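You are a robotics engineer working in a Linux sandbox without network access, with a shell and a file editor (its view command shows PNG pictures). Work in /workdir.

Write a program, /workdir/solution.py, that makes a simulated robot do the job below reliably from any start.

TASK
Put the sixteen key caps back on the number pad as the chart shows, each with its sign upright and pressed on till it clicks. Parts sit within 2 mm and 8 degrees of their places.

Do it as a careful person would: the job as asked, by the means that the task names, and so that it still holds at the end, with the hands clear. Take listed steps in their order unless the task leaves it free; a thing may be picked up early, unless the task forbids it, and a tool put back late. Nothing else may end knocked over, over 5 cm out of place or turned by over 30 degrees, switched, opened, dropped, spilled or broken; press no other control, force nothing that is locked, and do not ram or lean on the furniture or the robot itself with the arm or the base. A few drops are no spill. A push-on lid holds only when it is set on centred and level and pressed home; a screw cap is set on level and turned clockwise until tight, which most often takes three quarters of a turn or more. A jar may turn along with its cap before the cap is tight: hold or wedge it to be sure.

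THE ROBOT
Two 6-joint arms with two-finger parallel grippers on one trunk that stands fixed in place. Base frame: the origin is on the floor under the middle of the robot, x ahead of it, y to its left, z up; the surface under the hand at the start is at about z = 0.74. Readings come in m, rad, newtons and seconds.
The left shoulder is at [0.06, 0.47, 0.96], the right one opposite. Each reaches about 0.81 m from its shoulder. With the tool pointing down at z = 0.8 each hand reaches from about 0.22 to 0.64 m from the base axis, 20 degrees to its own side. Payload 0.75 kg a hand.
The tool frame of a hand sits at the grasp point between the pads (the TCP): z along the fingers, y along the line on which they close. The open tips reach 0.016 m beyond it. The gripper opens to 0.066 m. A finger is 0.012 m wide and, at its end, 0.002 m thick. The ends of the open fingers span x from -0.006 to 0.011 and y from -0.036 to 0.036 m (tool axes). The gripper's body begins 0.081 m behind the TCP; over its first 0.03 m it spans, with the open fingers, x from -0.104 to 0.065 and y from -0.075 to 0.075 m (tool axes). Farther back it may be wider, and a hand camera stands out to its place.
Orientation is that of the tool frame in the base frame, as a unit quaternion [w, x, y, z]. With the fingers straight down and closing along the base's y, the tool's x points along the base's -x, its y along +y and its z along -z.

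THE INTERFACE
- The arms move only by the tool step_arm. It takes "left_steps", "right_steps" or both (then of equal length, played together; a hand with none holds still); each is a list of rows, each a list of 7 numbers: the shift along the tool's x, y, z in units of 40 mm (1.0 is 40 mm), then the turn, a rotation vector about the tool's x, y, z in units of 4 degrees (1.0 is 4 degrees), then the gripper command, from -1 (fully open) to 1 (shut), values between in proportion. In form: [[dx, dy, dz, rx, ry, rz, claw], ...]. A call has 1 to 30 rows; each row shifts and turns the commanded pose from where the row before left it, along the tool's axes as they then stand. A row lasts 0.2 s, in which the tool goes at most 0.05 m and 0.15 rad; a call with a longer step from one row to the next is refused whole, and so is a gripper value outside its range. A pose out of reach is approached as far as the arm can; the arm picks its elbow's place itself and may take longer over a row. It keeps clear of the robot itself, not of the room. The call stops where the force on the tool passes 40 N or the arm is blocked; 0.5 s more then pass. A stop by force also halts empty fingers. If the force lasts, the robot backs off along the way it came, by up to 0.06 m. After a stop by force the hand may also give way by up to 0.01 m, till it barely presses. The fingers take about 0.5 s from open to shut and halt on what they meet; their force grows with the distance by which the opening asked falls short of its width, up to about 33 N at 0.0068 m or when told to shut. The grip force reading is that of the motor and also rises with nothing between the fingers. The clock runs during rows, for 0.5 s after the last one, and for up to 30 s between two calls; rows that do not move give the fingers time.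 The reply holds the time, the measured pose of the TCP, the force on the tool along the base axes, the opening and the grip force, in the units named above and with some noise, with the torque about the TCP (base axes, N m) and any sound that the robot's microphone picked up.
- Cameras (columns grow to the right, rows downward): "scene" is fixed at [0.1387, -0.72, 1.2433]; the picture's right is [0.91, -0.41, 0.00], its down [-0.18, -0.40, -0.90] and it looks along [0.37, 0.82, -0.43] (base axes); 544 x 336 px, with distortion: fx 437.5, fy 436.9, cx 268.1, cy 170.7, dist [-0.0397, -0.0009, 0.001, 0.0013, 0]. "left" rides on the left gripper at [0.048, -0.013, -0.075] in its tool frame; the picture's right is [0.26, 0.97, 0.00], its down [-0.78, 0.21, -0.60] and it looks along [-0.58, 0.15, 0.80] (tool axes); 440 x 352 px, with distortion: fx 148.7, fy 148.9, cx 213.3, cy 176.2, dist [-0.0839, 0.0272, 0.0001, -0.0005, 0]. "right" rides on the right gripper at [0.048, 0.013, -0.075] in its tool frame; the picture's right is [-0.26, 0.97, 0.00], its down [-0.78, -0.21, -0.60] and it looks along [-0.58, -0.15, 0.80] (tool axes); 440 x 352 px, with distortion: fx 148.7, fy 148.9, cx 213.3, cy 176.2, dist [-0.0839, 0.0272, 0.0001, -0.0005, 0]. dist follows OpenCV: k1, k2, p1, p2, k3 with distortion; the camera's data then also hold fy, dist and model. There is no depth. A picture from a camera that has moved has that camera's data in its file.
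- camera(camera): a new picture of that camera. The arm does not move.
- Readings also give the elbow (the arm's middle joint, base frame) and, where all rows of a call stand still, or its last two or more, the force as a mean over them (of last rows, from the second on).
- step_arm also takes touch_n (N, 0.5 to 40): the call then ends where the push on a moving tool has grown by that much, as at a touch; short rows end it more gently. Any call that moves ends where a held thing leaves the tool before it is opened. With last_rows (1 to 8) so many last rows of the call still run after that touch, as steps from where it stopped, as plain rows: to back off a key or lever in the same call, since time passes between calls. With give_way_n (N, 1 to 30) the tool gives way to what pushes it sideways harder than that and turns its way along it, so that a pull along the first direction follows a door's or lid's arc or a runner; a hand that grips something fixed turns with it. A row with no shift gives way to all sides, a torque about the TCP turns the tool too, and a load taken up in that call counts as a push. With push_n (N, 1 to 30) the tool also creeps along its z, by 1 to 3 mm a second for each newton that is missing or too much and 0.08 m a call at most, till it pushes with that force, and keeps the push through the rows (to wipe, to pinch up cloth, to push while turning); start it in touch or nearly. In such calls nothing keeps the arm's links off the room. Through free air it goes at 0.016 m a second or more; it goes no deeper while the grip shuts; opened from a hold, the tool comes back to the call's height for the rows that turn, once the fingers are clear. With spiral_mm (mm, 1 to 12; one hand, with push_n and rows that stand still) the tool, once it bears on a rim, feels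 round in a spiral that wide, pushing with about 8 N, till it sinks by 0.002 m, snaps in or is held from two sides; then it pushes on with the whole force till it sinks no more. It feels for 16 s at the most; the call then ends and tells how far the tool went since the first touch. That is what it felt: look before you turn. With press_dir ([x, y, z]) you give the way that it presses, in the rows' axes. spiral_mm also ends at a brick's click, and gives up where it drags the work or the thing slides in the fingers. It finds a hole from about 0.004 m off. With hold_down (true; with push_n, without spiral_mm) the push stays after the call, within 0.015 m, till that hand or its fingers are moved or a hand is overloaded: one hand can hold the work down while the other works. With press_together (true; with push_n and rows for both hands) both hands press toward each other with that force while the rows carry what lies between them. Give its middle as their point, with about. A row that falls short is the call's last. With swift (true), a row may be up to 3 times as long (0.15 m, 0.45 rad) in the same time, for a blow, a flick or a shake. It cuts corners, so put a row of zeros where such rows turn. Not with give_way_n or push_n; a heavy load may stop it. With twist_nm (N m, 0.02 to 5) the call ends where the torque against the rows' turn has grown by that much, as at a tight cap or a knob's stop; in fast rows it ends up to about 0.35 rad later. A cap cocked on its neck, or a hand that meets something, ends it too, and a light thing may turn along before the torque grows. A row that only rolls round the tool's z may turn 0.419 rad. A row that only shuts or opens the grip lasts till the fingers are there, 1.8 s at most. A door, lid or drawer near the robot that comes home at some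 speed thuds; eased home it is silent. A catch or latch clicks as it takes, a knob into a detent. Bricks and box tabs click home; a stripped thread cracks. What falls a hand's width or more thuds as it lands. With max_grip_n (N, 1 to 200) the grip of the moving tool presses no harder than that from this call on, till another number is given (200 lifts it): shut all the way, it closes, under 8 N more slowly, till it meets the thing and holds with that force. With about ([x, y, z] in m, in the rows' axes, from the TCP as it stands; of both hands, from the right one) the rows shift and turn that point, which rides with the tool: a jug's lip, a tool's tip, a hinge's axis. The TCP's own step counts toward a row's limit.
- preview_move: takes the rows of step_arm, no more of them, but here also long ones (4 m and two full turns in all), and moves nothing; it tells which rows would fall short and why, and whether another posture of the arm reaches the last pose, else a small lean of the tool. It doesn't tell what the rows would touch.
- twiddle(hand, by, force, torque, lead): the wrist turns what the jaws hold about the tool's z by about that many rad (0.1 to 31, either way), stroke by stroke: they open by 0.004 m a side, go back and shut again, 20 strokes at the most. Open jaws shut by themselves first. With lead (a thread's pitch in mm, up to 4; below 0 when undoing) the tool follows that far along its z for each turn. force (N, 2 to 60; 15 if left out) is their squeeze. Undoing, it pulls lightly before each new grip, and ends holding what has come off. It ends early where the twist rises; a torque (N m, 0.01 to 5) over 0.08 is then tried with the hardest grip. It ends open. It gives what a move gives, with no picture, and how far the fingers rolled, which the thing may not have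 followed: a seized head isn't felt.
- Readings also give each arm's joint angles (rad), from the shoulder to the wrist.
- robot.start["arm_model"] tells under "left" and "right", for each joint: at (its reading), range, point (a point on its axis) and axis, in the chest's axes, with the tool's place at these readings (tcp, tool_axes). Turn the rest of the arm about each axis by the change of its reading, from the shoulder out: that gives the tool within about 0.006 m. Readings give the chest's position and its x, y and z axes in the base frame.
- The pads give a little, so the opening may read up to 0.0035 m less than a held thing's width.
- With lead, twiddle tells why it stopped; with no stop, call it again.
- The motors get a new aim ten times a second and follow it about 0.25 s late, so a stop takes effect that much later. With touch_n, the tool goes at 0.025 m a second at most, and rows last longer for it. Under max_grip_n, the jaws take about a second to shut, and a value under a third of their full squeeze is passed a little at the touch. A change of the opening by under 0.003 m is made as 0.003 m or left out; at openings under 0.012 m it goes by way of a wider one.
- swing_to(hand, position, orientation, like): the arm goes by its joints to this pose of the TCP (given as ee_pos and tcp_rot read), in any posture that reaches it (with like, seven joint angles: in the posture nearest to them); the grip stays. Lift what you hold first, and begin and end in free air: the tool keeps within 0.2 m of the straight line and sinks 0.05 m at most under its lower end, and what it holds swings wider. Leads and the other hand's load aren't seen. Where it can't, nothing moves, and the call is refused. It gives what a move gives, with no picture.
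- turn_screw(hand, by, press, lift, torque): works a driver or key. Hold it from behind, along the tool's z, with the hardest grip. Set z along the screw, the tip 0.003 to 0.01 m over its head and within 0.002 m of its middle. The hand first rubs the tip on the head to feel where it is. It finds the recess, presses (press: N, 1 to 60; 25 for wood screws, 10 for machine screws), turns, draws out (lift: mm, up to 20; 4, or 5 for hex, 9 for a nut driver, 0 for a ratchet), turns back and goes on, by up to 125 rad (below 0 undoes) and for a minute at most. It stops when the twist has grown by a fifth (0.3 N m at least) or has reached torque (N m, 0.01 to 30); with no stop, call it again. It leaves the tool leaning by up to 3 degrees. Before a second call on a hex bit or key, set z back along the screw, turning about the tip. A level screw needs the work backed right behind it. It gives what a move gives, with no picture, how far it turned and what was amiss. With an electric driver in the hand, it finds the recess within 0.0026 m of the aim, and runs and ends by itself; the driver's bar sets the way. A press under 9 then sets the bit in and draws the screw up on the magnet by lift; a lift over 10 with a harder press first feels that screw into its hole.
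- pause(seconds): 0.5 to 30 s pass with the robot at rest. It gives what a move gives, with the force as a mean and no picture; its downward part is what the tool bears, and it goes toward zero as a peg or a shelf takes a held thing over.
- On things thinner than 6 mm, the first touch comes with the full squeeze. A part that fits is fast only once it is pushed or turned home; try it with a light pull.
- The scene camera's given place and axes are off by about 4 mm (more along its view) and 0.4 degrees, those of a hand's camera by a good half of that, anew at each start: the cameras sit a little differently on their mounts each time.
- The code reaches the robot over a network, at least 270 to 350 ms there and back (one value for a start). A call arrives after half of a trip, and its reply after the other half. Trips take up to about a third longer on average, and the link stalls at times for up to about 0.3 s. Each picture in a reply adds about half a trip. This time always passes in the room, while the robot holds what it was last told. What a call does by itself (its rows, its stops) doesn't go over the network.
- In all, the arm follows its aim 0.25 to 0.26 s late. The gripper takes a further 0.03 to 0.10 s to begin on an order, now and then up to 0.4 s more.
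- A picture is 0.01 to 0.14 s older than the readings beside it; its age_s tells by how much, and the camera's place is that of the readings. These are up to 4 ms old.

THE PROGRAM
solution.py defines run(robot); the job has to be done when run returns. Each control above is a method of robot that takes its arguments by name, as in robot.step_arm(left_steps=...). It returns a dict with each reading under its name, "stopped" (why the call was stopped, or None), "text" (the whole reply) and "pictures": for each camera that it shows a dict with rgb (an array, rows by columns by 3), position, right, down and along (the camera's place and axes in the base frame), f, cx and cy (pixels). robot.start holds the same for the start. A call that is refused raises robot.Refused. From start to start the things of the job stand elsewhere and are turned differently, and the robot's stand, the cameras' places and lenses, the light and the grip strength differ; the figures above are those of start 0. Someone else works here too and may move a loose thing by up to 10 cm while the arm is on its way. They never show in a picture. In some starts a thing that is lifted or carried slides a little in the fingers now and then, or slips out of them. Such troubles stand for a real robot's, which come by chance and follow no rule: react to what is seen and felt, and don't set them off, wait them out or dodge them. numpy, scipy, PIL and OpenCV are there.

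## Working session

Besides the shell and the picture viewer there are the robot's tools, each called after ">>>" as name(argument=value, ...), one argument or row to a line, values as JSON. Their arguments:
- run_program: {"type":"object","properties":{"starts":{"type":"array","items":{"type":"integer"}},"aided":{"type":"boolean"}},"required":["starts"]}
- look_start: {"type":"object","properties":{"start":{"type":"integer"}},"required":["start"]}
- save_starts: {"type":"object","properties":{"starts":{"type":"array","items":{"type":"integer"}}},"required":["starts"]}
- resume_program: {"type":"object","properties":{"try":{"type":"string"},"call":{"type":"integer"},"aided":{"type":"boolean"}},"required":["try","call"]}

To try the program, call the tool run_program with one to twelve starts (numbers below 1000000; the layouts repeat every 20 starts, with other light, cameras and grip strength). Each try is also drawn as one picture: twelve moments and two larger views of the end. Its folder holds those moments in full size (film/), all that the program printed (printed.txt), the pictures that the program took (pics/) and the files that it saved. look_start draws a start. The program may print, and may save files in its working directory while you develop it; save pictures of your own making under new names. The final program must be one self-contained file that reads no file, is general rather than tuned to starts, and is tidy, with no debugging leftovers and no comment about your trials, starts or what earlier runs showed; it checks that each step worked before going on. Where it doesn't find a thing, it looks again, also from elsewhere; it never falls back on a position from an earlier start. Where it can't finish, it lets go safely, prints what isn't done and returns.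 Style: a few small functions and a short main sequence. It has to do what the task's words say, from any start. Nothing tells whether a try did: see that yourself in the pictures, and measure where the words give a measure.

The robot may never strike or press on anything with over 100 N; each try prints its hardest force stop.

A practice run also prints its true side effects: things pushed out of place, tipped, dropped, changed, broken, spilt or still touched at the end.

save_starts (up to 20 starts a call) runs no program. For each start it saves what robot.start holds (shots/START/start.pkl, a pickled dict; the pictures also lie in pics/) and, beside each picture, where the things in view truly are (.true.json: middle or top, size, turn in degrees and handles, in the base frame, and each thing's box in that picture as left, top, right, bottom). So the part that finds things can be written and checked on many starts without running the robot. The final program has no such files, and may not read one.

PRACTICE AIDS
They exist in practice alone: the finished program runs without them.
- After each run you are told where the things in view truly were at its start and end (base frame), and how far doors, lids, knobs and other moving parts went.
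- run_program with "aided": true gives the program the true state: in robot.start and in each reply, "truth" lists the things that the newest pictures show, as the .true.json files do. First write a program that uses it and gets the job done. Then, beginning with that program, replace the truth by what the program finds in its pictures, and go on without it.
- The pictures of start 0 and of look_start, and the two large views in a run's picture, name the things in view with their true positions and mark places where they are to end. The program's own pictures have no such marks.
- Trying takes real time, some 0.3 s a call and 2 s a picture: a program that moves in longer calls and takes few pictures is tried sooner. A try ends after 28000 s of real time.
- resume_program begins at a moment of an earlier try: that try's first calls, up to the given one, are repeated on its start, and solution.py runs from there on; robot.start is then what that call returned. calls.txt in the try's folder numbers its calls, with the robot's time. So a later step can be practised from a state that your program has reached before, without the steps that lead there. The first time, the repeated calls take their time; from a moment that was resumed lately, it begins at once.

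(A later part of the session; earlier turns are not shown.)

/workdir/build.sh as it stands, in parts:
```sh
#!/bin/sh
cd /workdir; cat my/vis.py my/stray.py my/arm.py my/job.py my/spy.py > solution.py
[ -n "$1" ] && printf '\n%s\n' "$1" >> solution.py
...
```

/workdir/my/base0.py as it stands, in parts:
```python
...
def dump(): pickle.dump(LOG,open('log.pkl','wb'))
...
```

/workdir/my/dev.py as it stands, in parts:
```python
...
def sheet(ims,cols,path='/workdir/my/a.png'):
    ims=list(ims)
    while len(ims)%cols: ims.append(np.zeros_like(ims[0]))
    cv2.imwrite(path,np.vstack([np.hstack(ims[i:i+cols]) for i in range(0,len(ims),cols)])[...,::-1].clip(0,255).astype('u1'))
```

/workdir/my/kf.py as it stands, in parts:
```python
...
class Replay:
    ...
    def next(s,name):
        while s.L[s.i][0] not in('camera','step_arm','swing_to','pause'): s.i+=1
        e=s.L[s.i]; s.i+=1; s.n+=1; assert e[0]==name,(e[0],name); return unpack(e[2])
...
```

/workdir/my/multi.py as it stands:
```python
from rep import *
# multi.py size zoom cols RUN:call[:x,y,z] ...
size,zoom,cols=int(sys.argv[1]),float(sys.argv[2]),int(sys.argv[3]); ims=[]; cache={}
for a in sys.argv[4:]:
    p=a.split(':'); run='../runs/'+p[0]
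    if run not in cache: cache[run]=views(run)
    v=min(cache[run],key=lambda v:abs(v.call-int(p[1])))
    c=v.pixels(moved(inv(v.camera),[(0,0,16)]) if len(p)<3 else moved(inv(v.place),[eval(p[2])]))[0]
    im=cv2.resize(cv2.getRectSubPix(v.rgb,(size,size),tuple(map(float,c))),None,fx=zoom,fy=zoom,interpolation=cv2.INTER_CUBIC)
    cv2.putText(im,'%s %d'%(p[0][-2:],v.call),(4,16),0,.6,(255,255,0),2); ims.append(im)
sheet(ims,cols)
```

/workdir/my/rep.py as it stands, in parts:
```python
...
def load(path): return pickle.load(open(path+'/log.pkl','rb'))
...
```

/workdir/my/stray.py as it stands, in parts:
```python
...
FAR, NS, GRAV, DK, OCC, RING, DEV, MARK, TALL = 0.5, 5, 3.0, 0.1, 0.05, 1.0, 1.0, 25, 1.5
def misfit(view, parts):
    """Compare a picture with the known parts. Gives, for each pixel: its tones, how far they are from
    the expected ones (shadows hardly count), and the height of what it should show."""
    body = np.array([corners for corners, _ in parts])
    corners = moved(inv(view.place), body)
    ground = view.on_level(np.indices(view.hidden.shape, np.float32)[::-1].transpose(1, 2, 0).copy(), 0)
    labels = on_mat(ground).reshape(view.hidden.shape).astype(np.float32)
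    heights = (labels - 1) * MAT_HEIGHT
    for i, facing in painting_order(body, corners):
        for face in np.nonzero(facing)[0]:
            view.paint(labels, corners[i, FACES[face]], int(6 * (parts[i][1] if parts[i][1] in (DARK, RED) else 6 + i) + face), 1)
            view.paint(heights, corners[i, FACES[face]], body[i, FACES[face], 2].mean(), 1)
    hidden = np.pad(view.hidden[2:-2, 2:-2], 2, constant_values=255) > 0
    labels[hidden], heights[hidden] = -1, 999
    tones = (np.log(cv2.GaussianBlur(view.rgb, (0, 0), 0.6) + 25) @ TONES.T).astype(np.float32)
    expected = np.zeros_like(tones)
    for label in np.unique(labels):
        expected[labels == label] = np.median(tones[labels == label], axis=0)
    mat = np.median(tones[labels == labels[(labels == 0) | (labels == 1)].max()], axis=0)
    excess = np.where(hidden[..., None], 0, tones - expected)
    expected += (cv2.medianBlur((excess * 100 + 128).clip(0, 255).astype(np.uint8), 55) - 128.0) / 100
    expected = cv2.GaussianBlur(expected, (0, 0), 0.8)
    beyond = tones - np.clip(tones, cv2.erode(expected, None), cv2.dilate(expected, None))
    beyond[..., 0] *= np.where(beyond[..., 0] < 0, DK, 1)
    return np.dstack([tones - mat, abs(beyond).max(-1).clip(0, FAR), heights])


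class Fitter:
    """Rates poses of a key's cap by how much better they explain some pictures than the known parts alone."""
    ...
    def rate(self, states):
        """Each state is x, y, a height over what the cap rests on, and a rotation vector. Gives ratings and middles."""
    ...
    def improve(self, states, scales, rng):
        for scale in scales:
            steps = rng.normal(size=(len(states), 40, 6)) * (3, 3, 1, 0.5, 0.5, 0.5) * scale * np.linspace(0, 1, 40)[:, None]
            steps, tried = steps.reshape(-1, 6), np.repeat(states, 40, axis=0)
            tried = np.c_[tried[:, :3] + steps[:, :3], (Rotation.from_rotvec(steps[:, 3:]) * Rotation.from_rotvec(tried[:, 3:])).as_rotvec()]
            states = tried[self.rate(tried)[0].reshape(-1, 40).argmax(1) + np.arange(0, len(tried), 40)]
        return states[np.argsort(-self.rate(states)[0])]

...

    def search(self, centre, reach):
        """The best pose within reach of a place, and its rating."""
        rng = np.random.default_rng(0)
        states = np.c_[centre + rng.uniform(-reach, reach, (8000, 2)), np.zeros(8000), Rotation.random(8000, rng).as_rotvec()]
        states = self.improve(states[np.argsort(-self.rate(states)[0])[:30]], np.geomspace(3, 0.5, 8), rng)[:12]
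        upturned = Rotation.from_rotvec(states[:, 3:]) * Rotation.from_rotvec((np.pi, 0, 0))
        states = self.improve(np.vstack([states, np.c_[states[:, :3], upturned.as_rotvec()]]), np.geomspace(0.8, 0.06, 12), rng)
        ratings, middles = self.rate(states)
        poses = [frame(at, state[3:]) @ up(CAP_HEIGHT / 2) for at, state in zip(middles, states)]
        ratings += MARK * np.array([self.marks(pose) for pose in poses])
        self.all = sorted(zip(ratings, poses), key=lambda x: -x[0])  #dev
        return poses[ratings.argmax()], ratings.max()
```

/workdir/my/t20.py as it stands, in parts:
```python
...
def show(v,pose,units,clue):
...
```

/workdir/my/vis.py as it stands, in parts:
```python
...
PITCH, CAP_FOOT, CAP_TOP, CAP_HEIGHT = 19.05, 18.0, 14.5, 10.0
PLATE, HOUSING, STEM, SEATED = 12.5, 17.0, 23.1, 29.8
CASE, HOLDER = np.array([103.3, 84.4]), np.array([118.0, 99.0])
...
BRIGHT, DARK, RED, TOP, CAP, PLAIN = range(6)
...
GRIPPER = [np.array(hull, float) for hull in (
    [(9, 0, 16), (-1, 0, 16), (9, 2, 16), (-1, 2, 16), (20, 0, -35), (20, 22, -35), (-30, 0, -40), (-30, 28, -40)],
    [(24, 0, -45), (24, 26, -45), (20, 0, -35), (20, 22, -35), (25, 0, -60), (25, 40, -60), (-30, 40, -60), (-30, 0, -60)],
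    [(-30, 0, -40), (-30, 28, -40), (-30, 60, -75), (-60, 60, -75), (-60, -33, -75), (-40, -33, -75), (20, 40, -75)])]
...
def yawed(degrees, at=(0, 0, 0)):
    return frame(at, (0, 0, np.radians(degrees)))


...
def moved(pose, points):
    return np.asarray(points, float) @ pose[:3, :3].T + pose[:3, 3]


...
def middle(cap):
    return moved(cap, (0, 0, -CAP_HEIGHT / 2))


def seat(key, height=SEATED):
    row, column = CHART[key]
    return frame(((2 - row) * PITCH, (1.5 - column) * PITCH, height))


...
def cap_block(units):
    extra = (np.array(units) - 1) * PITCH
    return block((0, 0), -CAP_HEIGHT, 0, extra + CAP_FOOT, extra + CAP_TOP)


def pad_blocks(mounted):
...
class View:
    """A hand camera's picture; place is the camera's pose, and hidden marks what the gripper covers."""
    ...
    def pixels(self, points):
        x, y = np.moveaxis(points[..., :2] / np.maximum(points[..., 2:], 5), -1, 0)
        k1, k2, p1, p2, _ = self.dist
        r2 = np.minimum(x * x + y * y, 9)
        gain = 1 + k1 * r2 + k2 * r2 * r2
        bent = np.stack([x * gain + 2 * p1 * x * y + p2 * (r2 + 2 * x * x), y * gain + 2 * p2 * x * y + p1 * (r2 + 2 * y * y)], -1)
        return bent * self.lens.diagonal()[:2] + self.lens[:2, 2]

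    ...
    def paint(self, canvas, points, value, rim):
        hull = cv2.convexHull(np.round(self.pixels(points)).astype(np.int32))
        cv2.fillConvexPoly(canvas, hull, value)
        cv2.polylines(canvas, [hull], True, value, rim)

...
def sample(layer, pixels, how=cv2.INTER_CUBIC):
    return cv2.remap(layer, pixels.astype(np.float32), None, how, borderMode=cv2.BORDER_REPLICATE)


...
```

```bash
kill -- -$(cat /tmp/bash_jobs.1000/c0a8383172b2/pid); cd /workdir/my; mkdir -p cases; cat > mkcases.py <<'E'
from rep import *
# mkcases.py RUN [maxcall] : store each examine case compactly
def extract(run,last=10**9):
    n=0; V=[]
    for e in load('../runs/'+run):
        n+=e[0] in('camera','step_arm','swing_to','pause')
        if n>last: break
        if e[0]=='camera': pic=e[2]
        if e[0]=='view': V.append((pic['pictures'][e[1]],e[1],e[2],n,pic.get('truth',[])))
        if e[0]=='examined' and e[2]['n']:
            vs=V[-e[2]['n']:]; T={}
            for v in vs:
                for t in v[4]:
                    p=np.array(t['centre'])*1000-(520,-50,748)+(-0.5,-0.5,0)
                    if any(norm(c.mean(0)-p)<4 for c,_ in e[2]['known']) or any(norm(middle(seat(k))-p)<3 for k in e[2]['mounted']): continue
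                    T[tuple(np.round(p/3))]=(p,t['tilt'],t['yaw'])
            pickle.dump((run,n,e[1],e[2],vs,list(T.values())),open('cases/%s_%04d.pkl'%(run,n),'wb'))
            print(run,n,e[1],np.round(e[2]['centre']),e[2]['reach'],[(np.round(p).tolist(),t) for p,t,y in T.values()])
extract(sys.argv[1],*map(int,sys.argv[2:]))
E
cat >> rep.py <<'E'
def mkview(p,side,I,n,truth):
    v=View({**p,'rgb':cv2.imdecode(p['rgb'],1)}); v.place=I['place']; v.side=side; v.info=I; v.call=n; v.truth=truth
    cam=I['camera'] if 'camera' in I else inv(I['tool']); v.camera=cam
    for hull, s in itertools.product(GRIPPER, (1, -1)): v.paint(v.hidden, moved(inv(cam), (hull + (0, I['opening'] / 2, 0)) * (1, s, 1)), 255, 3)
    return v
def case(name):
    run,n,key,I,vs,T=pickle.load(open('/workdir/my/cases/%s.pkl'%name,'rb'))
    return run,n,key,I,[mkview(*v) for v in vs],T
def rawviews(path):
    n=0
    for e in load(path):
        n+=e[0] in('camera','step_arm','swing_to','pause')
        if e[0]=='camera': pic=e[2]
        if e[0]=='view': yield (pic['pictures'][e[1]],e[1],e[2],n,pic.get('truth',[]))
E
sed -i "s/if run not in cache: cache\[run\]=views(run)/if run not in cache: cache[run]=list(rawviews(run))/; s/v=min(cache\[run\],key=lambda v:abs(v.call-int(p\[1\])))/v=mkview(*min(cache[run],key=lambda v:abs(v[3]-int(p[1]))))/" multi.py
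timeout 500 python mkcases.py 026_start6 260 | cut -c1-160; for s in 5 7 8; do timeout 100 python mkcases.py 026_start$s >/dev/null; done;  timeout 100 python mkcases.py 026_start3 1520 > /dev/null; timeout 100 python mkcases.py 026_start4 >/dev/null; ls cases | wc -l;  grep -E "DROP|TROUBLE|examine|stray|home|REPLY|REFUSED|harder" ../runs/026_start6/notes.txt | cut -c1-200 | head -20
```

```text
026_start6 48 / [29.  4.] 100 [([-28.0, 18.0, 26.0], 103)]
026_start6 56 / [-27.  19.] 30 [([-28.0, 18.0, 26.0], 103)]
026_start6 64 / [29.  4.] 100 [([-28.0, 18.0, 26.0], 103)]
026_start6 72 / [0 0] 100 [([-28.0, 18.0, 26.0], 103)]
026_start6 122 / [ -40 -130] 100 [([-28.0, 18.0, 26.0], 103)]
026_start6 131 / [-40 130] 100 [([-28.0, 18.0, 26.0], 103)]
026_start6 140 / [-130    0] 100 [([-28.0, 18.0, 26.0], 103)]
026_start6 148 / [  70 -120] 100 [([-28.0, 18.0, 26.0], 103)]
026_start6 157 / [ 70 120] 100 [([-28.0, 18.0, 26.0], 103)]
026_start6 165 / [138. 145.] 30 [([-28.0, 18.0, 26.0], 103)]
026_start6 174 / [90  0] 100 [([-28.0, 18.0, 26.0], 103)]
026_start6 182 / [   0 -230] 100 [([-28.0, 18.0, 26.0], 103)]
026_start6 191 / [  0 230] 100 [([-28.0, 18.0, 26.0], 103)]
026_start6 200 / [-140 -160] 100 [([-28.0, 18.0, 26.0], 103)]
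026_start6 209 / [-140  160] 100 [([-28.0, 18.0, 26.0], 103)]
026_start6 218 / [29.  4.] 100 [([-28.0, 18.0, 26.0], 103)]
026_start6 226 / [29.  4.] 100 [([-28.0, 18.0, 26.0], 103)]
026_start6 234 / [0 0] 100 [([-28.0, 18.0, 26.0], 103)]
251
[36] DROP / at=[-1.32 13.93 44.  ] speed=66.98
[36] TROUBLE / dropped on purpose
[48] examine / centre=[28.69  4.09] at=[-27.37  19.06  26.31] tilt=94.18 rating=15.53
[56] examine / centre=[-27.37  19.06] at=[-27.19  19.62  25.83] tilt=99.67 rating=18.21
[64] examine / centre=[28.69  4.09] at=[-28.07  18.79  27.8 ] tilt=89.29 rating=8.49
[72] examine / centre=[0 0] at=[ -75.8  -102.29   12.39] tilt=100.54 rating=0.31
[122] examine / centre=[ -40 -130] at=[-116.97  -19.14    4.25] tilt=12.88 rating=-0.0
[131] examine / centre=[-40 130] at=[-115.28  226.68    4.25] tilt=12.99 rating=0.31
[140] examine / centre=[-130    0] at=[-209.99  -94.3     2.01] tilt=179.96 rating=-0.01
[148] examine / centre=[  70 -120] at=[  -8.4  -212.94   13.27] tilt=148.47 rating=0.51
[157] examine / centre=[ 70 120] at=[138.39 144.52   4.99] tilt=179.71 rating=19.81
[165] examine / centre=[138.39 144.52] at=[136.83 145.09   8.77] tilt=100.85 rating=-3.73
[174] examine / centre=[90  0] at=[-12.08 -99.84  13.6 ] tilt=106.49 rating=-0.0
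[182] examine / centre=[   0 -230] at=[ -78.59 -131.54   13.3 ] tilt=66.42 rating=-0.0
[191] examine / centre=[  0 230] at=[-60.8  322.93   1.99] tilt=179.84 rating=5.27
[200] examine / centre=[-140 -160] at=[-221.69 -260.59    2.  ] tilt=179.97 rating=-0.01
[209] examine / centre=[-140  160] at=[-243.16  260.48    2.  ] tilt=0.02 rating=-0.01
[209] TROUBLE / its cap is nowhere to be seen
[218] examine / centre=[28.69  4.09] at=[-51.07 -89.54  11.3 ] tilt=155.15 rating=0.51
[226] examine / centre=[28.69  4.09] at=[-50.83 -94.46  11.83] tilt=149.93 rating=-0.0bash: kill: (-5918) - No such process
```

```bash
cd /workdir/my; cat > show.py <<'E'
from rep import *
# show.py size zoom CASE... : the 4 views around the true stray, and misfit
size,zoom=int(sys.argv[1]),float(sys.argv[2]); ims=[]
for name in sys.argv[3:]:
    run,n,key,I,vs,T=case(name)
    p=min(T,key=lambda t:norm(t[0][:2]-I['centre']))[0]
    row=[];row2=[]
    for v in (vs*4)[:4]:
        c=tuple(map(float,v.pixels(moved(inv(v.place),[p]))[0]))
        m=misfit(v,pad_blocks(I['mounted'])+I['known'])[...,3]
        row.append(cv2.resize(cv2.getRectSubPix(v.rgb,(size,size),c),None,fx=zoom,fy=zoom,interpolation=cv2.INTER_CUBIC))
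        row2.append(cv2.resize(cv2.getRectSubPix(np.dstack([m*500]*3).astype(np.float32),(size,size),c),None,fx=zoom,fy=zoom,interpolation=cv2.INTER_NEAREST))
    cv2.putText(row[0],name[4:]+' '+key,(4,16),0,.5,(255,255,0),2)
    ims+=row+row2
sheet(ims,8)
E
python show.py 90 2.4 026_start6_0048 026_start4_0086 026_start4_0212 026_start5_0277 026_start7_0086 026_start3_0642
```

```text
(no output)
```

View /workdir/my/a.png

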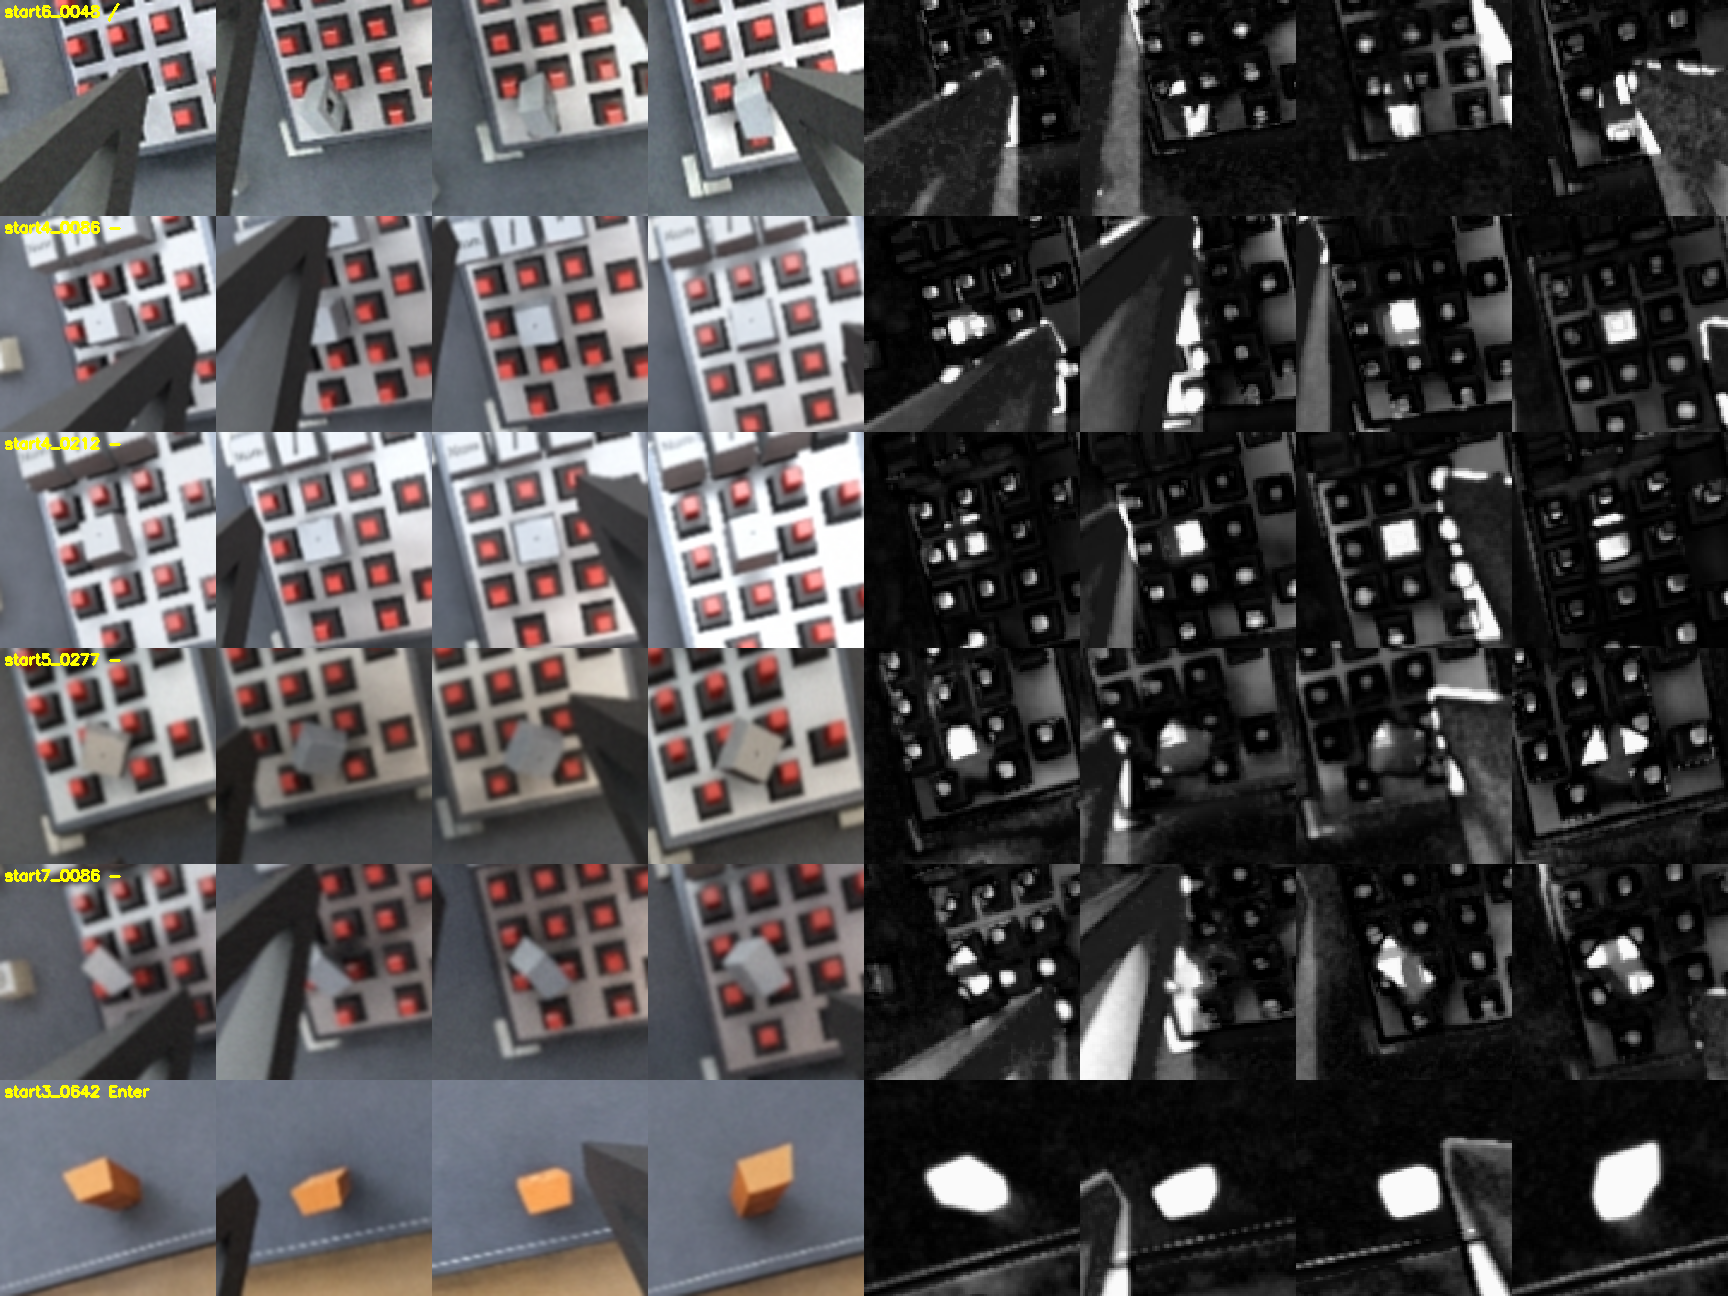

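```bash
cd /workdir/my; cp -r stray.py job.py vis.py arm.py old2/ ; python - <<'E'
import re
s=open('stray.py').read()
old=s[s.index("    def search(self, centre, reach):"):s.index("        upturned =")]
new='''    def suspects(self, centre, reach):
        """The few places within reach of a centre where the pictures differ most from the known parts."""
        places = np.round(centre).astype(int) + np.mgrid[-reach:reach:2, -reach:reach:2].reshape(2, -1).T
        places = places[places[:, 0] < FARTHEST]
        points = np.c_[places, cv2.dilate(self.relief, np.ones((15, 15)))[tuple(places.T + 400)] + CAP_HEIGHT / 2]
        total = 0
        for view, clue in self.clues:
            odd = cv2.GaussianBlur(np.dstack([clue[..., 3], np.ones_like(clue[..., 3])]) * (clue[..., 4:] < 500), (0, 0), 5)
            total += sample(odd, view.pixels(moved(inv(view.place), points))[None], cv2.INTER_LINEAR)[0]
        oddness = total[:, 0] / (total[:, 1] + 1)
        for _ in range(6):
            yield (place := places[oddness.argmax()])
            oddness[norm(places - place, axis=1) < 14] = -1

    def search(self, centre, reach):
        """The best pose within reach of a place, and its rating."""
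        rng, starts = np.random.default_rng(0), []
        for place in self.suspects(centre, reach):
            states = np.c_[place + rng.normal(0, 4, (1200, 2)), np.zeros(1200), Rotation.random(1200, rng).as_rotvec()]
            starts.extend(states[np.argsort(-self.rate(states)[0])[:7]])
        states = self.improve(np.array(starts), np.geomspace(2, 0.5, 7), rng)[:12]
'''
s=s.replace(old,new).replace("TONES = ","FARTHEST = 125  # no cap is sought beyond this x, where the chart stands\nTONES = ",1)
open('stray.py','w').write(s)
E
cat > t28.py <<'E'
from rep import *
from multiprocessing import Pool
import os,glob
def tilt(p): return round(np.degrees(np.arccos(np.clip(p[2,2],-1,1))))
C=sorted(os.path.basename(f)[:-4] for pat in sys.argv[2:] for f in glob.glob('cases/'+pat+'.pkl'))
exec(sys.argv[1])
def one(name):
    _,n,key,I,vs,T=case(name); t0=time.time()
    if I['centre'][0]-I.get('reach',100)>120: return name+' skip'
    F=Fitter(vs,pad_blocks(I['mounted'])+I['known'],key); pose,r=F.search(I['centre'],I.get('reach',100)); m=middle(pose)
    near=[t for t in T if norm(t[0]-m)<12]
    alt=next((round(r-q) for q,P in F.all if abs(tilt(P)-tilt(pose))>25),99)
    if near:
        p,t,_=min(near,key=lambda t:norm(t[0]-m)); s='hit d=%s dt=%d (true %d z%d) margin %d'%(np.round(m-p,1),tilt(pose)-t,t,p[2],alt)
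        if norm(m-p)>2.5 or abs(tilt(pose)-t)>14: s+='  <<<<'
    else:
        S=[(np.round(p).tolist(),t) for p,t,_ in T if norm(p[:2]-I['centre'],np.inf)<I.get('reach',100)]
        s='%s %s tilt %d; strays %s'%('MISS' if S else 'none',np.round(m),tilt(pose),S)
    return '%s %s c=%s/%d r=%.0f %s %.0fs'%(name,key,np.round(I['centre']),I.get('reach',100),r,s,time.time()-t0)
cv2.setNumThreads(1)
with Pool(2) as P:
    for s in P.imap(one,C): print(s,flush=True)
E
python - <<'E'
import os,glob,pickle,numpy as np
# thin out repeated cases
seen=set(); kept=0
for f in sorted(glob.glob('/workdir/my/cases/*.pkl')):
    run,n,key,I,vs,T=pickle.load(open(f,'rb'))
    sig=(run,key,tuple(np.round(np.array(I['centre'])/8)),I['reach'],tuple(sorted(tuple(np.round(t[0]/4)) for t in T if np.abs(t[0][:2]-I['centre']).max()<110)))
    if sig in seen: os.remove(f)
    else: seen.add(sig); kept+=1
print(kept)
E
OMP_NUM_THREADS=1 timeout 560 python t28.py "" '*' > o1.txt; grep -v " none " o1.txt | cut -c5-170; grep " none " o1.txt | sed 's/.*r=//' | sort -rn | head -12
```

```text
122
start3_0036 / c=[-75.  31.]/100 r=69 hit d=[ 1.3 -0.2  0.3] dt=11 (true 0 z5) margin 4 11s
start3_0044 / c=[-37.  61.]/30 r=81 hit d=[ 1.  -0.3  0.1] dt=4 (true 0 z5) margin 9 11s
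start3_0104 * c=[ 30. -35.]/100 r=61 hit d=[ 0.3  0.7 -0.1] dt=5 (true 0 z5) margin 1 10s
start3_0112 * c=[ 23. -85.]/30 r=90 hit d=[ 0.7  1.1 -0. ] dt=4 (true 0 z5) margin 5 11s
start3_0229 9 c=[-31.  50.]/100 r=99 hit d=[0.6 0.3 0.4] dt=2 (true 0 z5) margin 2 9s
start3_0318 5 c=[-29.  16.]/100 r=86 hit d=[ 0.8  0.3 -0. ] dt=1 (true 0 z5) margin 1 11s
start3_0326 5 c=[-100.   20.]/30 r=106 hit d=[0.8 0.4 0.9] dt=5 (true 0 z5) margin 5 11s
start3_0486 0 c=[-29.  53.]/100 r=223 hit d=[-0.5 -0.7 -0.4] dt=166 (true 0 z5) margin 5  <<<< 11s
start3_0577 Del c=[-79.  28.]/100 r=95 hit d=[-0.2 -0.1  0.2] dt=2 (true 0 z5) margin 12 10s
start3_0621 Enter c=[ -5. -46.]/100 r=197 hit d=[-1.2 -1.   1.3] dt=-4 (true 180 z5) margin 26 9s
start3_0642 Enter c=[ -90. -170.]/100 r=71 hit d=[-0.5 -0.4  0.2] dt=1 (true 99 z17) margin 99 10s
start3_0708 Enter c=[ -40 -130]/100 r=62 hit d=[-0.8 -1.6  0.4] dt=1 (true 99 z17) margin 99 9s
start3_0749 skip
start3_0865 skip
start3_0994 skip
start3_1008 skip
start3_1223 skip
start3_1354 skip
start3_1502 Enter c=[   0 -230]/100 r=63 hit d=[-0.9 -1.1  0.4] dt=1 (true 99 z17) margin 99 10s
start3_1510 Enter c=[ -82. -170.]/30 r=75 hit d=[-0.6 -1.2  0.5] dt=1 (true 99 z17) margin 99 10s
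start4_0086 - c=[ 34. -30.]/100 r=9 hit d=[0.1 0.2 2.1] dt=13 (true 0 z25) margin 6 10s
start4_0102 - c=[0 0]/100 r=15 hit d=[-0.1  0.8  2. ] dt=11 (true 0 z25) margin 16 11s
start4_0161 - c=[-40 130]/100 r=33 hit d=[-0.3  2.7  1.3] dt=8 (true 0 z25) margin 23  <<<< 10s
start4_0204 - c=[90  0]/100 r=26 hit d=[2.7 0.6 3.1] dt=8 (true 0 z25) margin 6  <<<< 11s
start4_0212 - c=[2. 9.]/30 r=14 hit d=[0.  0.8 1.5] dt=7 (true 0 z25) margin 19 10s
start4_1158 8 c=[26.  7.]/100 r=46 hit d=[ 0.4 -0.3  2. ] dt=2 (true 0 z26) margin 16 11s
start4_1267 5 c=[-85.  77.]/100 r=99 hit d=[-0.2  0.6  0.4] dt=2 (true 0 z5) margin 7 11s
start4_1310 6 c=[  -2. -107.]/100 r=110 hit d=[-0.1 -0.5  0.2] dt=1 (true 0 z5) margin 4 11s
start4_1441 3 c=[-10.   1.]/100 r=66 hit d=[-0.1 -0.7  0.7] dt=-6 (true 180 z5) margin 14 10s
start4_1449 3 c=[-25. -70.]/30 r=138 hit d=[-0.1 -0.4  0.3] dt=-2 (true 180 z5) margin 25 10s
start4_1476 3 c=[ -90. -170.]/100 r=75 hit d=[-1.9 -1.3  0.3] dt=1 (true 99 z8) margin 99 10s
start5_0040 / c=[-83.  27.]/100 r=73 hit d=[1.  0.1 0.2] dt=8 (true 0 z5) margin 4 10s
start5_0048 / c=[-45.  60.]/30 r=80 hit d=[ 0.8  0.1 -0.1] dt=2 (true 0 z5) margin 10 10s
start5_0106 * c=[ 28. -25.]/100 r=58 hit d=[1.1 1.4 0.2] dt=2 (true 0 z5) margin 1 11s
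start5_0114 * c=[ 19. -74.]/30 r=83 hit d=[1.3 1.2 0. ] dt=0 (true 0 z5) margin 3 11s
start5_0185 - c=[ 16. -14.]/100 r=11 MISS [-11. -27.  17.] tilt 0; strays [([-30.0, 2.0, 24.0], 35)] 11s
start5_0201 - c=[0 0]/100 r=2 hit d=[1.5 1.1 1.1] dt=-13 (true 35 z24) margin 3 11s
start5_0269 - c=[-130    0]/100 r=25 hit d=[1.7 1.2 2.1] dt=43 (true 35 z24) margin 0  <<<< 11s
start5_0277 - c=[-29.   3.]/30 r=20 hit d=[ 1.6  1.  -0.3] dt=-7 (true 35 z24) margin 11 11s
start5_0419 9 c=[15. -6.]/100 r=21 hit d=[ 0.2  0.2 -0. ] dt=-4 (true 132 z22) margin 2 11s
start5_0427 9 c=[-38.   3.]/30 r=34 hit d=[ 0.8  0.4 -0.1] dt=-3 (true 132 z22) margin 12 11s
start5_0499 4 c=[ 37. -67.]/100 r=108 hit d=[ 0.3  0.  -0.1] dt=180 (true 0 z5) margin 4  <<<< 11s
start5_0544 5 c=[-74. 126.]/100 r=133 hit d=[0.4 0.5 0.4] dt=-2 (true 180 z5) margin 30 11s
start5_0574 5 c=[ -35. -125.]/100 r=74 hit d=[ 0.4 -0.2  0.6] dt=0 (true 99 z8) margin 24 11s
start5_0693 + c=[-35. -13.]/100 r=69 hit d=[-1.  -0.4 -0.9] dt=0 (true 29 z14) margin 21 11s
start5_0730 + c=[0 0]/100 r=32 hit d=[ 0.  -0.4  0.1] dt=6 (true 33 z15) margin 5 10s
start5_0798 + c=[-130    0]/100 r=131 hit d=[-1.6 -0.5 -0.4] dt=2 (true 33 z15) margin 25 11s
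start5_0806 + c=[-61.  -3.]/30 r=86 hit d=[-1.4 -0.5 -1.3] dt=2 (true 33 z15) margin 20 11s
start5_0862 1 c=[-22.  30.]/100 r=39 hit d=[ 0.1 -0.9 -0.5] dt=-2 (true 47 z25) margin 9 11s
start5_0870 1 c=[-35.  -3.]/30 r=52 hit d=[ 0.2 -0.9 -0.3] dt=-1 (true 47 z25) margin 8 10s
start5_0951 2 c=[-22.  12.]/100 r=104 hit d=[ 0.3 -0.9  0.2] dt=178 (true 0 z5) margin 3  <<<< 12s
start5_0959 2 c=[  9. -90.]/30 r=116 hit d=[ 0.8 -0.9  0.2] dt=1 (true 0 z5) margin 0 12s
start5_1031 0 c=[-32.  48.]/100 r=184 hit d=[-0.  -0.2  0.3] dt=3 (true 0 z5) margin 3 11s
start5_1040 0 c=[-18.  90.]/30 r=231 hit d=[-0.3 -0.7  0.1] dt=1 (true 0 z5) margin 6 11s
start5_1122 Enter c=[  0. -48.]/100 r=220 hit d=[-0.6 -1.9  1.1] dt=-9 (true 180 z5) margin 12 10s
start5_1147 Enter c=[ -85. -135.]/100 r=133 hit d=[ 0.1 -2.4  0.2] dt=0 (true 99 z8) margin 99 11s
start6_0048 / c=[29.  4.]/100 r=17 hit d=[ 0.3  0.8 -1.6] dt=-5 (true 103 z26) margin 11 10s
start6_0056 / c=[-27.  19.]/30 r=19 hit d=[0.3 1.  0. ] dt=-2 (true 103 z26) margin 99 10s
start6_0072 / c=[0 0]/100 r=17 hit d=[0.2 1.  0.5] dt=-8 (true 103 z26) margin 99 11s
start6_0131 / c=[-40 130]/100 r=35 hit d=[-0.2  0.3  0.5] dt=10 (true 103 z26) margin 3 10s
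start6_0140 / c=[-130    0]/100 r=10 hit d=[1.5 1.8 0.4] dt=-8 (true 103 z26) margin 15 11s
start7_0086 - c=[ 14. -12.]/100 r=27 hit d=[ 0.8  0.9 -1. ] dt=-5 (true 73 z30) margin 5 10s
start7_0102 - c=[0 0]/100 r=41 hit d=[ 1.3  0.4 -1.9] dt=2 (true 73 z30) margin 5 11s
start7_0129 - c=[-16.  25.]/100 r=53 hit d=[ 1.5  0.7 -0.9] dt=-2 (true 30 z27) margin 5 11s
start7_0237 8 c=[-19.  15.]/100 r=70 hit d=[ 1.   0.1 -0.5] dt=-2 (true 54 z24) margin 12 11s
start7_0353 5 c=[5. 5.]/100 r=62 hit d=[-0.1 -0.  -1.6] dt=3 (true 63 z25) margin 7 12s
start7_0486 1 c=[-22.  -8.]/100 r=56 hit d=[ 0.1 -0.8 -0. ] dt=0 (true 0 z5) margin 3 11s
start7_0494 1 c=[-36. -91.]/30 r=112 hit d=[ 0.2 -0.3  0. ] dt=0 (true 0 z5) margin 4 12s
start7_0539 2 c=[-12.  -3.]/100 r=118 hit d=[-0.3 -0.   0.8] dt=6 (true 0 z5) margin 2 11s
start7_0547 2 c=[  9. -95.]/30 r=115 hit d=[-0.3  0.2  0.3] dt=1 (true 0 z5) margin 1 11s
start7_0622 3 c=[-16. -11.]/100 r=77 hit d=[ 0.3 -1.   1. ] dt=6 (true 0 z5) margin 0 11s
start7_0630 3 c=[ -3. -73.]/30 r=115 hit d=[ 0.5 -1.1  0.3] dt=2 (true 0 z5) margin 2 11s
start7_0685 0 c=[-41.  23.]/100 r=154 hit d=[0.8 0.7 0.5] dt=-6 (true 180 z5) margin 20 11s
start7_0694 0 c=[-42.  92.]/30 r=276 hit d=[ 1.6 -1.6  0.9] dt=-7 (true 180 z5) margin 37 12s
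start7_0722 0 c=[ -90. -170.]/100 r=151 hit d=[ 0.5 -0.2  0.3] dt=2 (true 99 z8) margin 7 11s
20 none [138. 144.   5.] tilt 180; strays [] 11s
17 none [139. 152.  11.] tilt 125; strays [] 8s
12 none [138. 152.   9.] tilt 107; strays [] 10s
12 none [133. 147.  11.] tilt 106; strays [] 11s
8 none [140. 150.   9.] tilt 126; strays [] 9s
5 none [-62. 326.   2.] tilt 0; strays [] 10s
3 none [128. 151.  17.] tilt 111; strays [] 5s
2 none [-73. 322.   2.] tilt 0; strays [] 10s
2 none [-15. -34.  21.] tilt 138; strays [] 11s
2 none [-120.   94.    5.] tilt 113; strays [] 9s
1 none [-79. -71.  14.] tilt 31; strays [] 10s
1 none [-123.   27.    5.] tilt 100; strays [] 10s
```

```bash
cd /workdir/my; cat > t29.py <<'E'
from rep import *
ims=[]
src=open('stray.py').read().replace("    return np.dstack([tones - mat,","    misfit.b=beyond; misfit.e=expected; misfit.t=tones\n    return np.dstack([tones - mat,")
exec(src)
for name in sys.argv[1:]:
    run,n,key,I,vs,T=case(name)
    for v in vs[1:3]:
        c=tuple(map(float,v.pixels(moved(inv(v.place),[(-5,0,20)]))[0]))
        misfit(v,pad_blocks(I['mounted'])+I['known'])
        cut=lambda im: cv2.resize(cv2.getRectSubPix(im.astype(np.float32),(150,150),c),None,fx=2,fy=2,interpolation=cv2.INTER_NEAREST)
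        ims+=[cut(v.rgb),cut(np.dstack([misfit.e[...,0]*120-450]*3))]+[cut(np.dstack([misfit.b[...,k]*600,-misfit.b[...,k]*600,-misfit.b[...,k]*600]).clip(0)) for k in range(3)]
sheet(ims,5)
E
python t29.py 026_start5_0201 026_start4_0086
```

```text
(no output)
```

View /workdir/my/a.png

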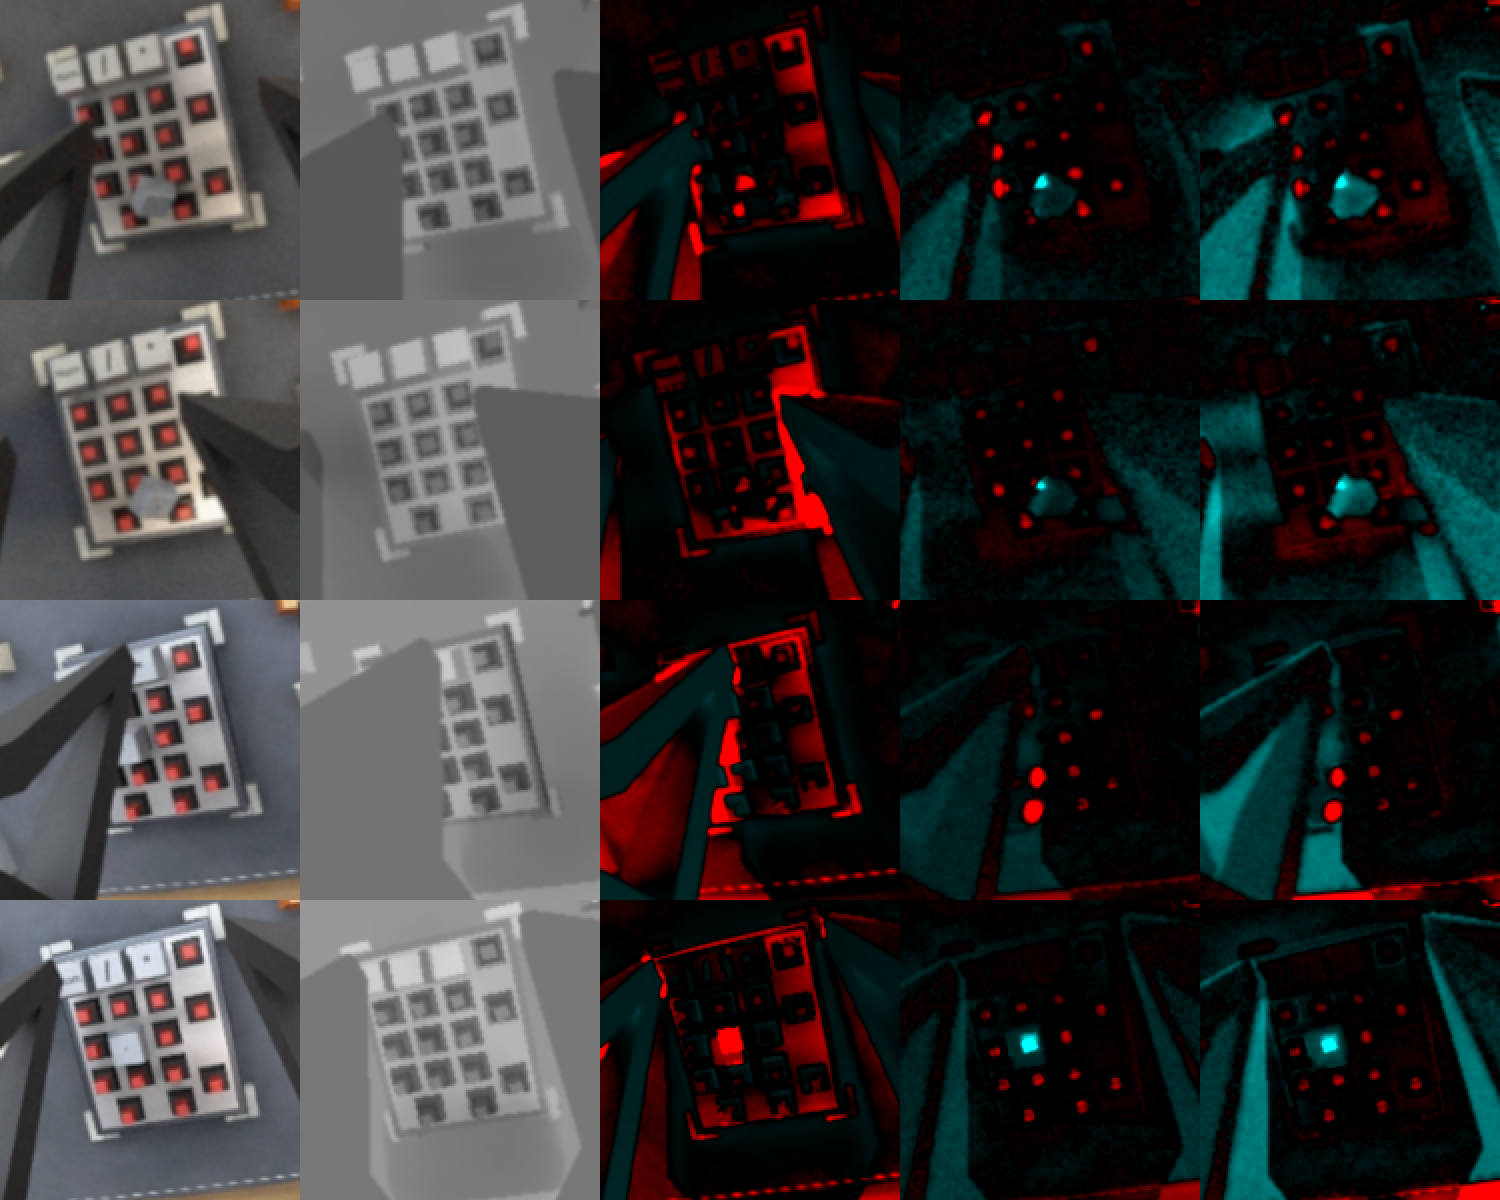

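```bash
cd /workdir/my; python - <<'E'
s=open('stray.py').read()
s=s.replace("""    beyond[..., 0] *= np.where(beyond[..., 0] < 0, DK, 1)
""","""    beyond[(beyond[..., 0] < 0) | (abs(heights - PLATE) < 0.2), 0] *= DK
    beyond[labels // 6 == RED, 1:] = beyond[labels // 6 == RED, 1:].clip(max=0)
""").replace("FARTHEST = 125","FARTHEST = 115")
open('stray.py','w').write(s)
E
cat > oldcases.py <<'E'
from rep import *
for run,a,b,centre,key in [('015_start9',177,186,(0,0),'9'),('015_start16',291,300,(0,0),'1'),('015_start18',110,119,(0,0),'7'),('015_start15',236,245,(70,-60),'6'),('014_start8',270,282,(30,-40),'6'),('014_start6',76,84,(-80,20),'-')]:
    V=[v for v in rawviews('../runs/'+run) if a<=v[3]<=b][:4]
    T=[(np.array(t['centre'])*1000-(520.5,-49.5,748),t) for v in V for t in v[4]]
    flat={tuple(np.round(p[:2]/4)):(p,t) for p,t in T if t['tilt']<3 and p[2]<7}
    known=[(moved(yawed(t['yaw']+90,(p[0],p[1],10)),cap_block((1,1) if t['size'][0]==t['size'][1] else (1,2) if t['size'][0]>t['size'][1] else (2,1))),CAP) for p,t in flat.values()]
    pickle.dump((run,a,key,dict(centre=np.array(centre),reach=100,mounted=V[0][2]['mounted'],known=known),V,[(p,t['tilt'],t['yaw']) for p,t in T if t['tilt']>3 or p[2]>25.6]),open('cases/%s_%04d.pkl'%(run,a),'wb'))
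E
python oldcases.py; for r in 025_start1 025_start2 024_start18; do python mkcases.py $r >/dev/null; done; ls cases | wc -l
cat > sel.py <<'E'
import glob,pickle,numpy as np,os
for f in sorted(glob.glob('/workdir/my/cases/*.pkl')):
    run,n,key,I,vs,T=pickle.load(open(f,'rb'))
    c=np.array(I['centre']); r=I.get('reach',100)
    pad=any(abs(t[0][0])<55 and abs(t[0][1])<50 and np.abs(t[0][:2]-c).max()<r for t in T)
    neg=np.abs(c).max()<45 and not any(np.abs(t[0][:2]-c).max()<r for t in T)
    if pad or neg: print(os.path.basename(f)[:-4],end=' ')
E
python sel.py > pad.txt; wc -w pad.txt; OMP_NUM_THREADS=1 timeout 500 python t28.py "" $(cat pad.txt) | cut -c1-150
```

```text
130
30 pad.txt
015_start16_0291 1 c=[0 0]/100 r=42 hit d=[-0.6 -1.4  2. ] dt=1 (true 0 z26) margin 18  <<<< 10s
015_start18_0110 7 c=[0 0]/100 r=40 hit d=[ 0.2 -1.1  1. ] dt=-12 (true 180 z18) margin 18 10s
015_start9_0177 9 c=[0 0]/100 r=44 hit d=[-0.9 -0.6 -0.5] dt=-3 (true 54 z24) margin 5 11s
026_start3_0658 Enter c=[0 0]/100 r=1 none [-116.   99.    5.] tilt 104; strays [] 10s
026_start4_0086 - c=[ 34. -30.]/100 r=13 hit d=[ 0.2 -0.2  2.6] dt=12 (true 0 z25) margin 8  <<<< 10s
026_start4_0102 - c=[0 0]/100 r=24 hit d=[-0.   1.1  1.2] dt=8 (true 0 z25) margin 18 10s
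026_start4_0204 - c=[90  0]/100 r=29 hit d=[2.6 0.6 3.1] dt=7 (true 0 z25) margin 6  <<<< 10s
026_start4_0212 - c=[2. 9.]/30 r=19 hit d=[-0.1  1.   1.9] dt=8 (true 0 z25) margin 17 11s
026_start4_1158 8 c=[26.  7.]/100 r=44 hit d=[ 0.4 -0.   1.4] dt=0 (true 0 z26) margin 30 11s
026_start5_0185 - c=[ 16. -14.]/100 r=11 hit d=[ 1.3  0.8 -0.8] dt=-3 (true 35 z24) margin 2 10s
026_start5_0201 - c=[0 0]/100 r=16 hit d=[ 1.7  1.1 -0. ] dt=-7 (true 35 z24) margin 5 11s
026_start5_0269 - c=[-130    0]/100 r=32 hit d=[1.4 0.8 0.3] dt=3 (true 35 z24) margin 4 10s
026_start5_0277 - c=[-29.   3.]/30 r=28 hit d=[ 1.8  1.2 -0.6] dt=-5 (true 35 z24) margin 10 11s
026_start5_0419 9 c=[15. -6.]/100 r=8 hit d=[-0.2  0.3  0. ] dt=-5 (true 132 z22) margin 2 10s
026_start5_0427 9 c=[-38.   3.]/30 r=38 hit d=[ 1.2  0.2 -0.2] dt=-3 (true 132 z22) margin 12 10s
026_start5_0862 1 c=[-22.  30.]/100 r=36 hit d=[ 0.  -1.  -0.4] dt=-2 (true 47 z25) margin 10 11s
026_start5_0870 1 c=[-35.  -3.]/30 r=46 hit d=[ 0.3 -0.8 -0.7] dt=-1 (true 47 z25) margin 9 10s
026_start5_0951 2 c=[-22.  12.]/100 r=104 hit d=[ 0.3 -0.9  0.2] dt=178 (true 0 z5) margin 3  <<<< 10s
026_start6_0048 / c=[29.  4.]/100 r=22 hit d=[ 0.3  0.9 -1.7] dt=-5 (true 103 z26) margin 7 9s
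026_start6_0056 / c=[-27.  19.]/30 r=23 hit d=[0.2 1.1 0.2] dt=-2 (true 103 z26) margin 99 11s
026_start6_0072 / c=[0 0]/100 r=23 hit d=[0.2 0.9 0.5] dt=-7 (true 103 z26) margin 99 9s
026_start7_0086 - c=[ 14. -12.]/100 r=25 hit d=[ 0.8  1.  -0.9] dt=-4 (true 73 z30) margin 4 9s
026_start7_0102 - c=[0 0]/100 r=38 hit d=[ 1.2  0.4 -1.8] dt=2 (true 73 z30) margin 7 10s
026_start7_0129 - c=[-16.  25.]/100 r=49 hit d=[ 1.8  0.4 -1.2] dt=2 (true 30 z27) margin 4 10s
026_start7_0237 8 c=[-19.  15.]/100 r=50 hit d=[ 1.2  0.3 -0.3] dt=2 (true 54 z24) margin 9 11s
026_start7_0353 5 c=[5. 5.]/100 r=46 hit d=[-0.2  0.1 -1.8] dt=-3 (true 63 z25) margin 6 10s
026_start8_0172 - c=[-15.  -7.]/100 r=22 hit d=[-1.1 -0.   1.6] dt=7 (true 0 z26) margin 12 10s
026_start8_0180 - c=[ 38. -28.]/30 r=35 hit d=[-0.6 -0.1  0.2] dt=2 (true 0 z26) margin 25 10s
026_start8_0191 - c=[ 38. -29.]/100 r=35 hit d=[-0.8 -0.1  0.7] dt=3 (true 0 z26) margin 26 10s
026_start8_0223 7 c=[14. 10.]/100 r=48 hit d=[ 0.1  0.2 -0.6] dt=-2 (true 53 z24) margin 10 11sTraceback (most recent call last):
  File "/workdir/my/mkcases.py", line 19, in <module>
    extract(sys.argv[1],*map(int,sys.argv[2:]))
    ~~~~~~~^^^^^^^^^^^^^^^^^^^^^^^^^^^^^^^^^^^^
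  File "/workdir/my/mkcases.py", line 18, in extract
    print(run,n,e[1],np.round(e[2]['centre']),e[2]['reach'],[(np.round(p).tolist(),t) for p,t,y in T.values()])
                                              ~~~~^^^^^^^^^
KeyError: 'reach'
Traceback (most recent call last):
  File "/workdir/my/mkcases.py", line 19, in <module>
    extract(sys.argv[1],*map(int,sys.argv[2:]))
    ~~~~~~~^^^^^^^^^^^^^^^^^^^^^^^^^^^^^^^^^^^^
  File "/workdir/my/mkcases.py", line 18, in extract
    print(run,n,e[1],np.round(e[2]['centre']),e[2]['reach'],[(np.round(p).tolist(),t) for p,t,y in T.values()])
                                              ~~~~^^^^^^^^^
KeyError: 'reach'
Traceback (most recent call last):
  File "/workdir/my/mkcases.py", line 19, in <module>
    extract(sys.argv[1],*map(int,sys.argv[2:]))
    ~~~~~~~^^^^^^^^^^^^^^^^^^^^^^^^^^^^^^^^^^^^
  File "/workdir/my/mkcases.py", line 5, in extract
    for e in load('../runs/'+run):
             ~~~~^^^^^^^^^^^^^^^^
  File "/workdir/my/rep.py", line 10, in load
    def load(path): return pickle.load(open(path+'/log.pkl','rb'))
                                       ~~~~^^^^^^^^^^^^^^^^^^^^^^
FileNotFoundError: [Errno 2] No such file or directory: '../runs/024_start18/log.pkl'
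```

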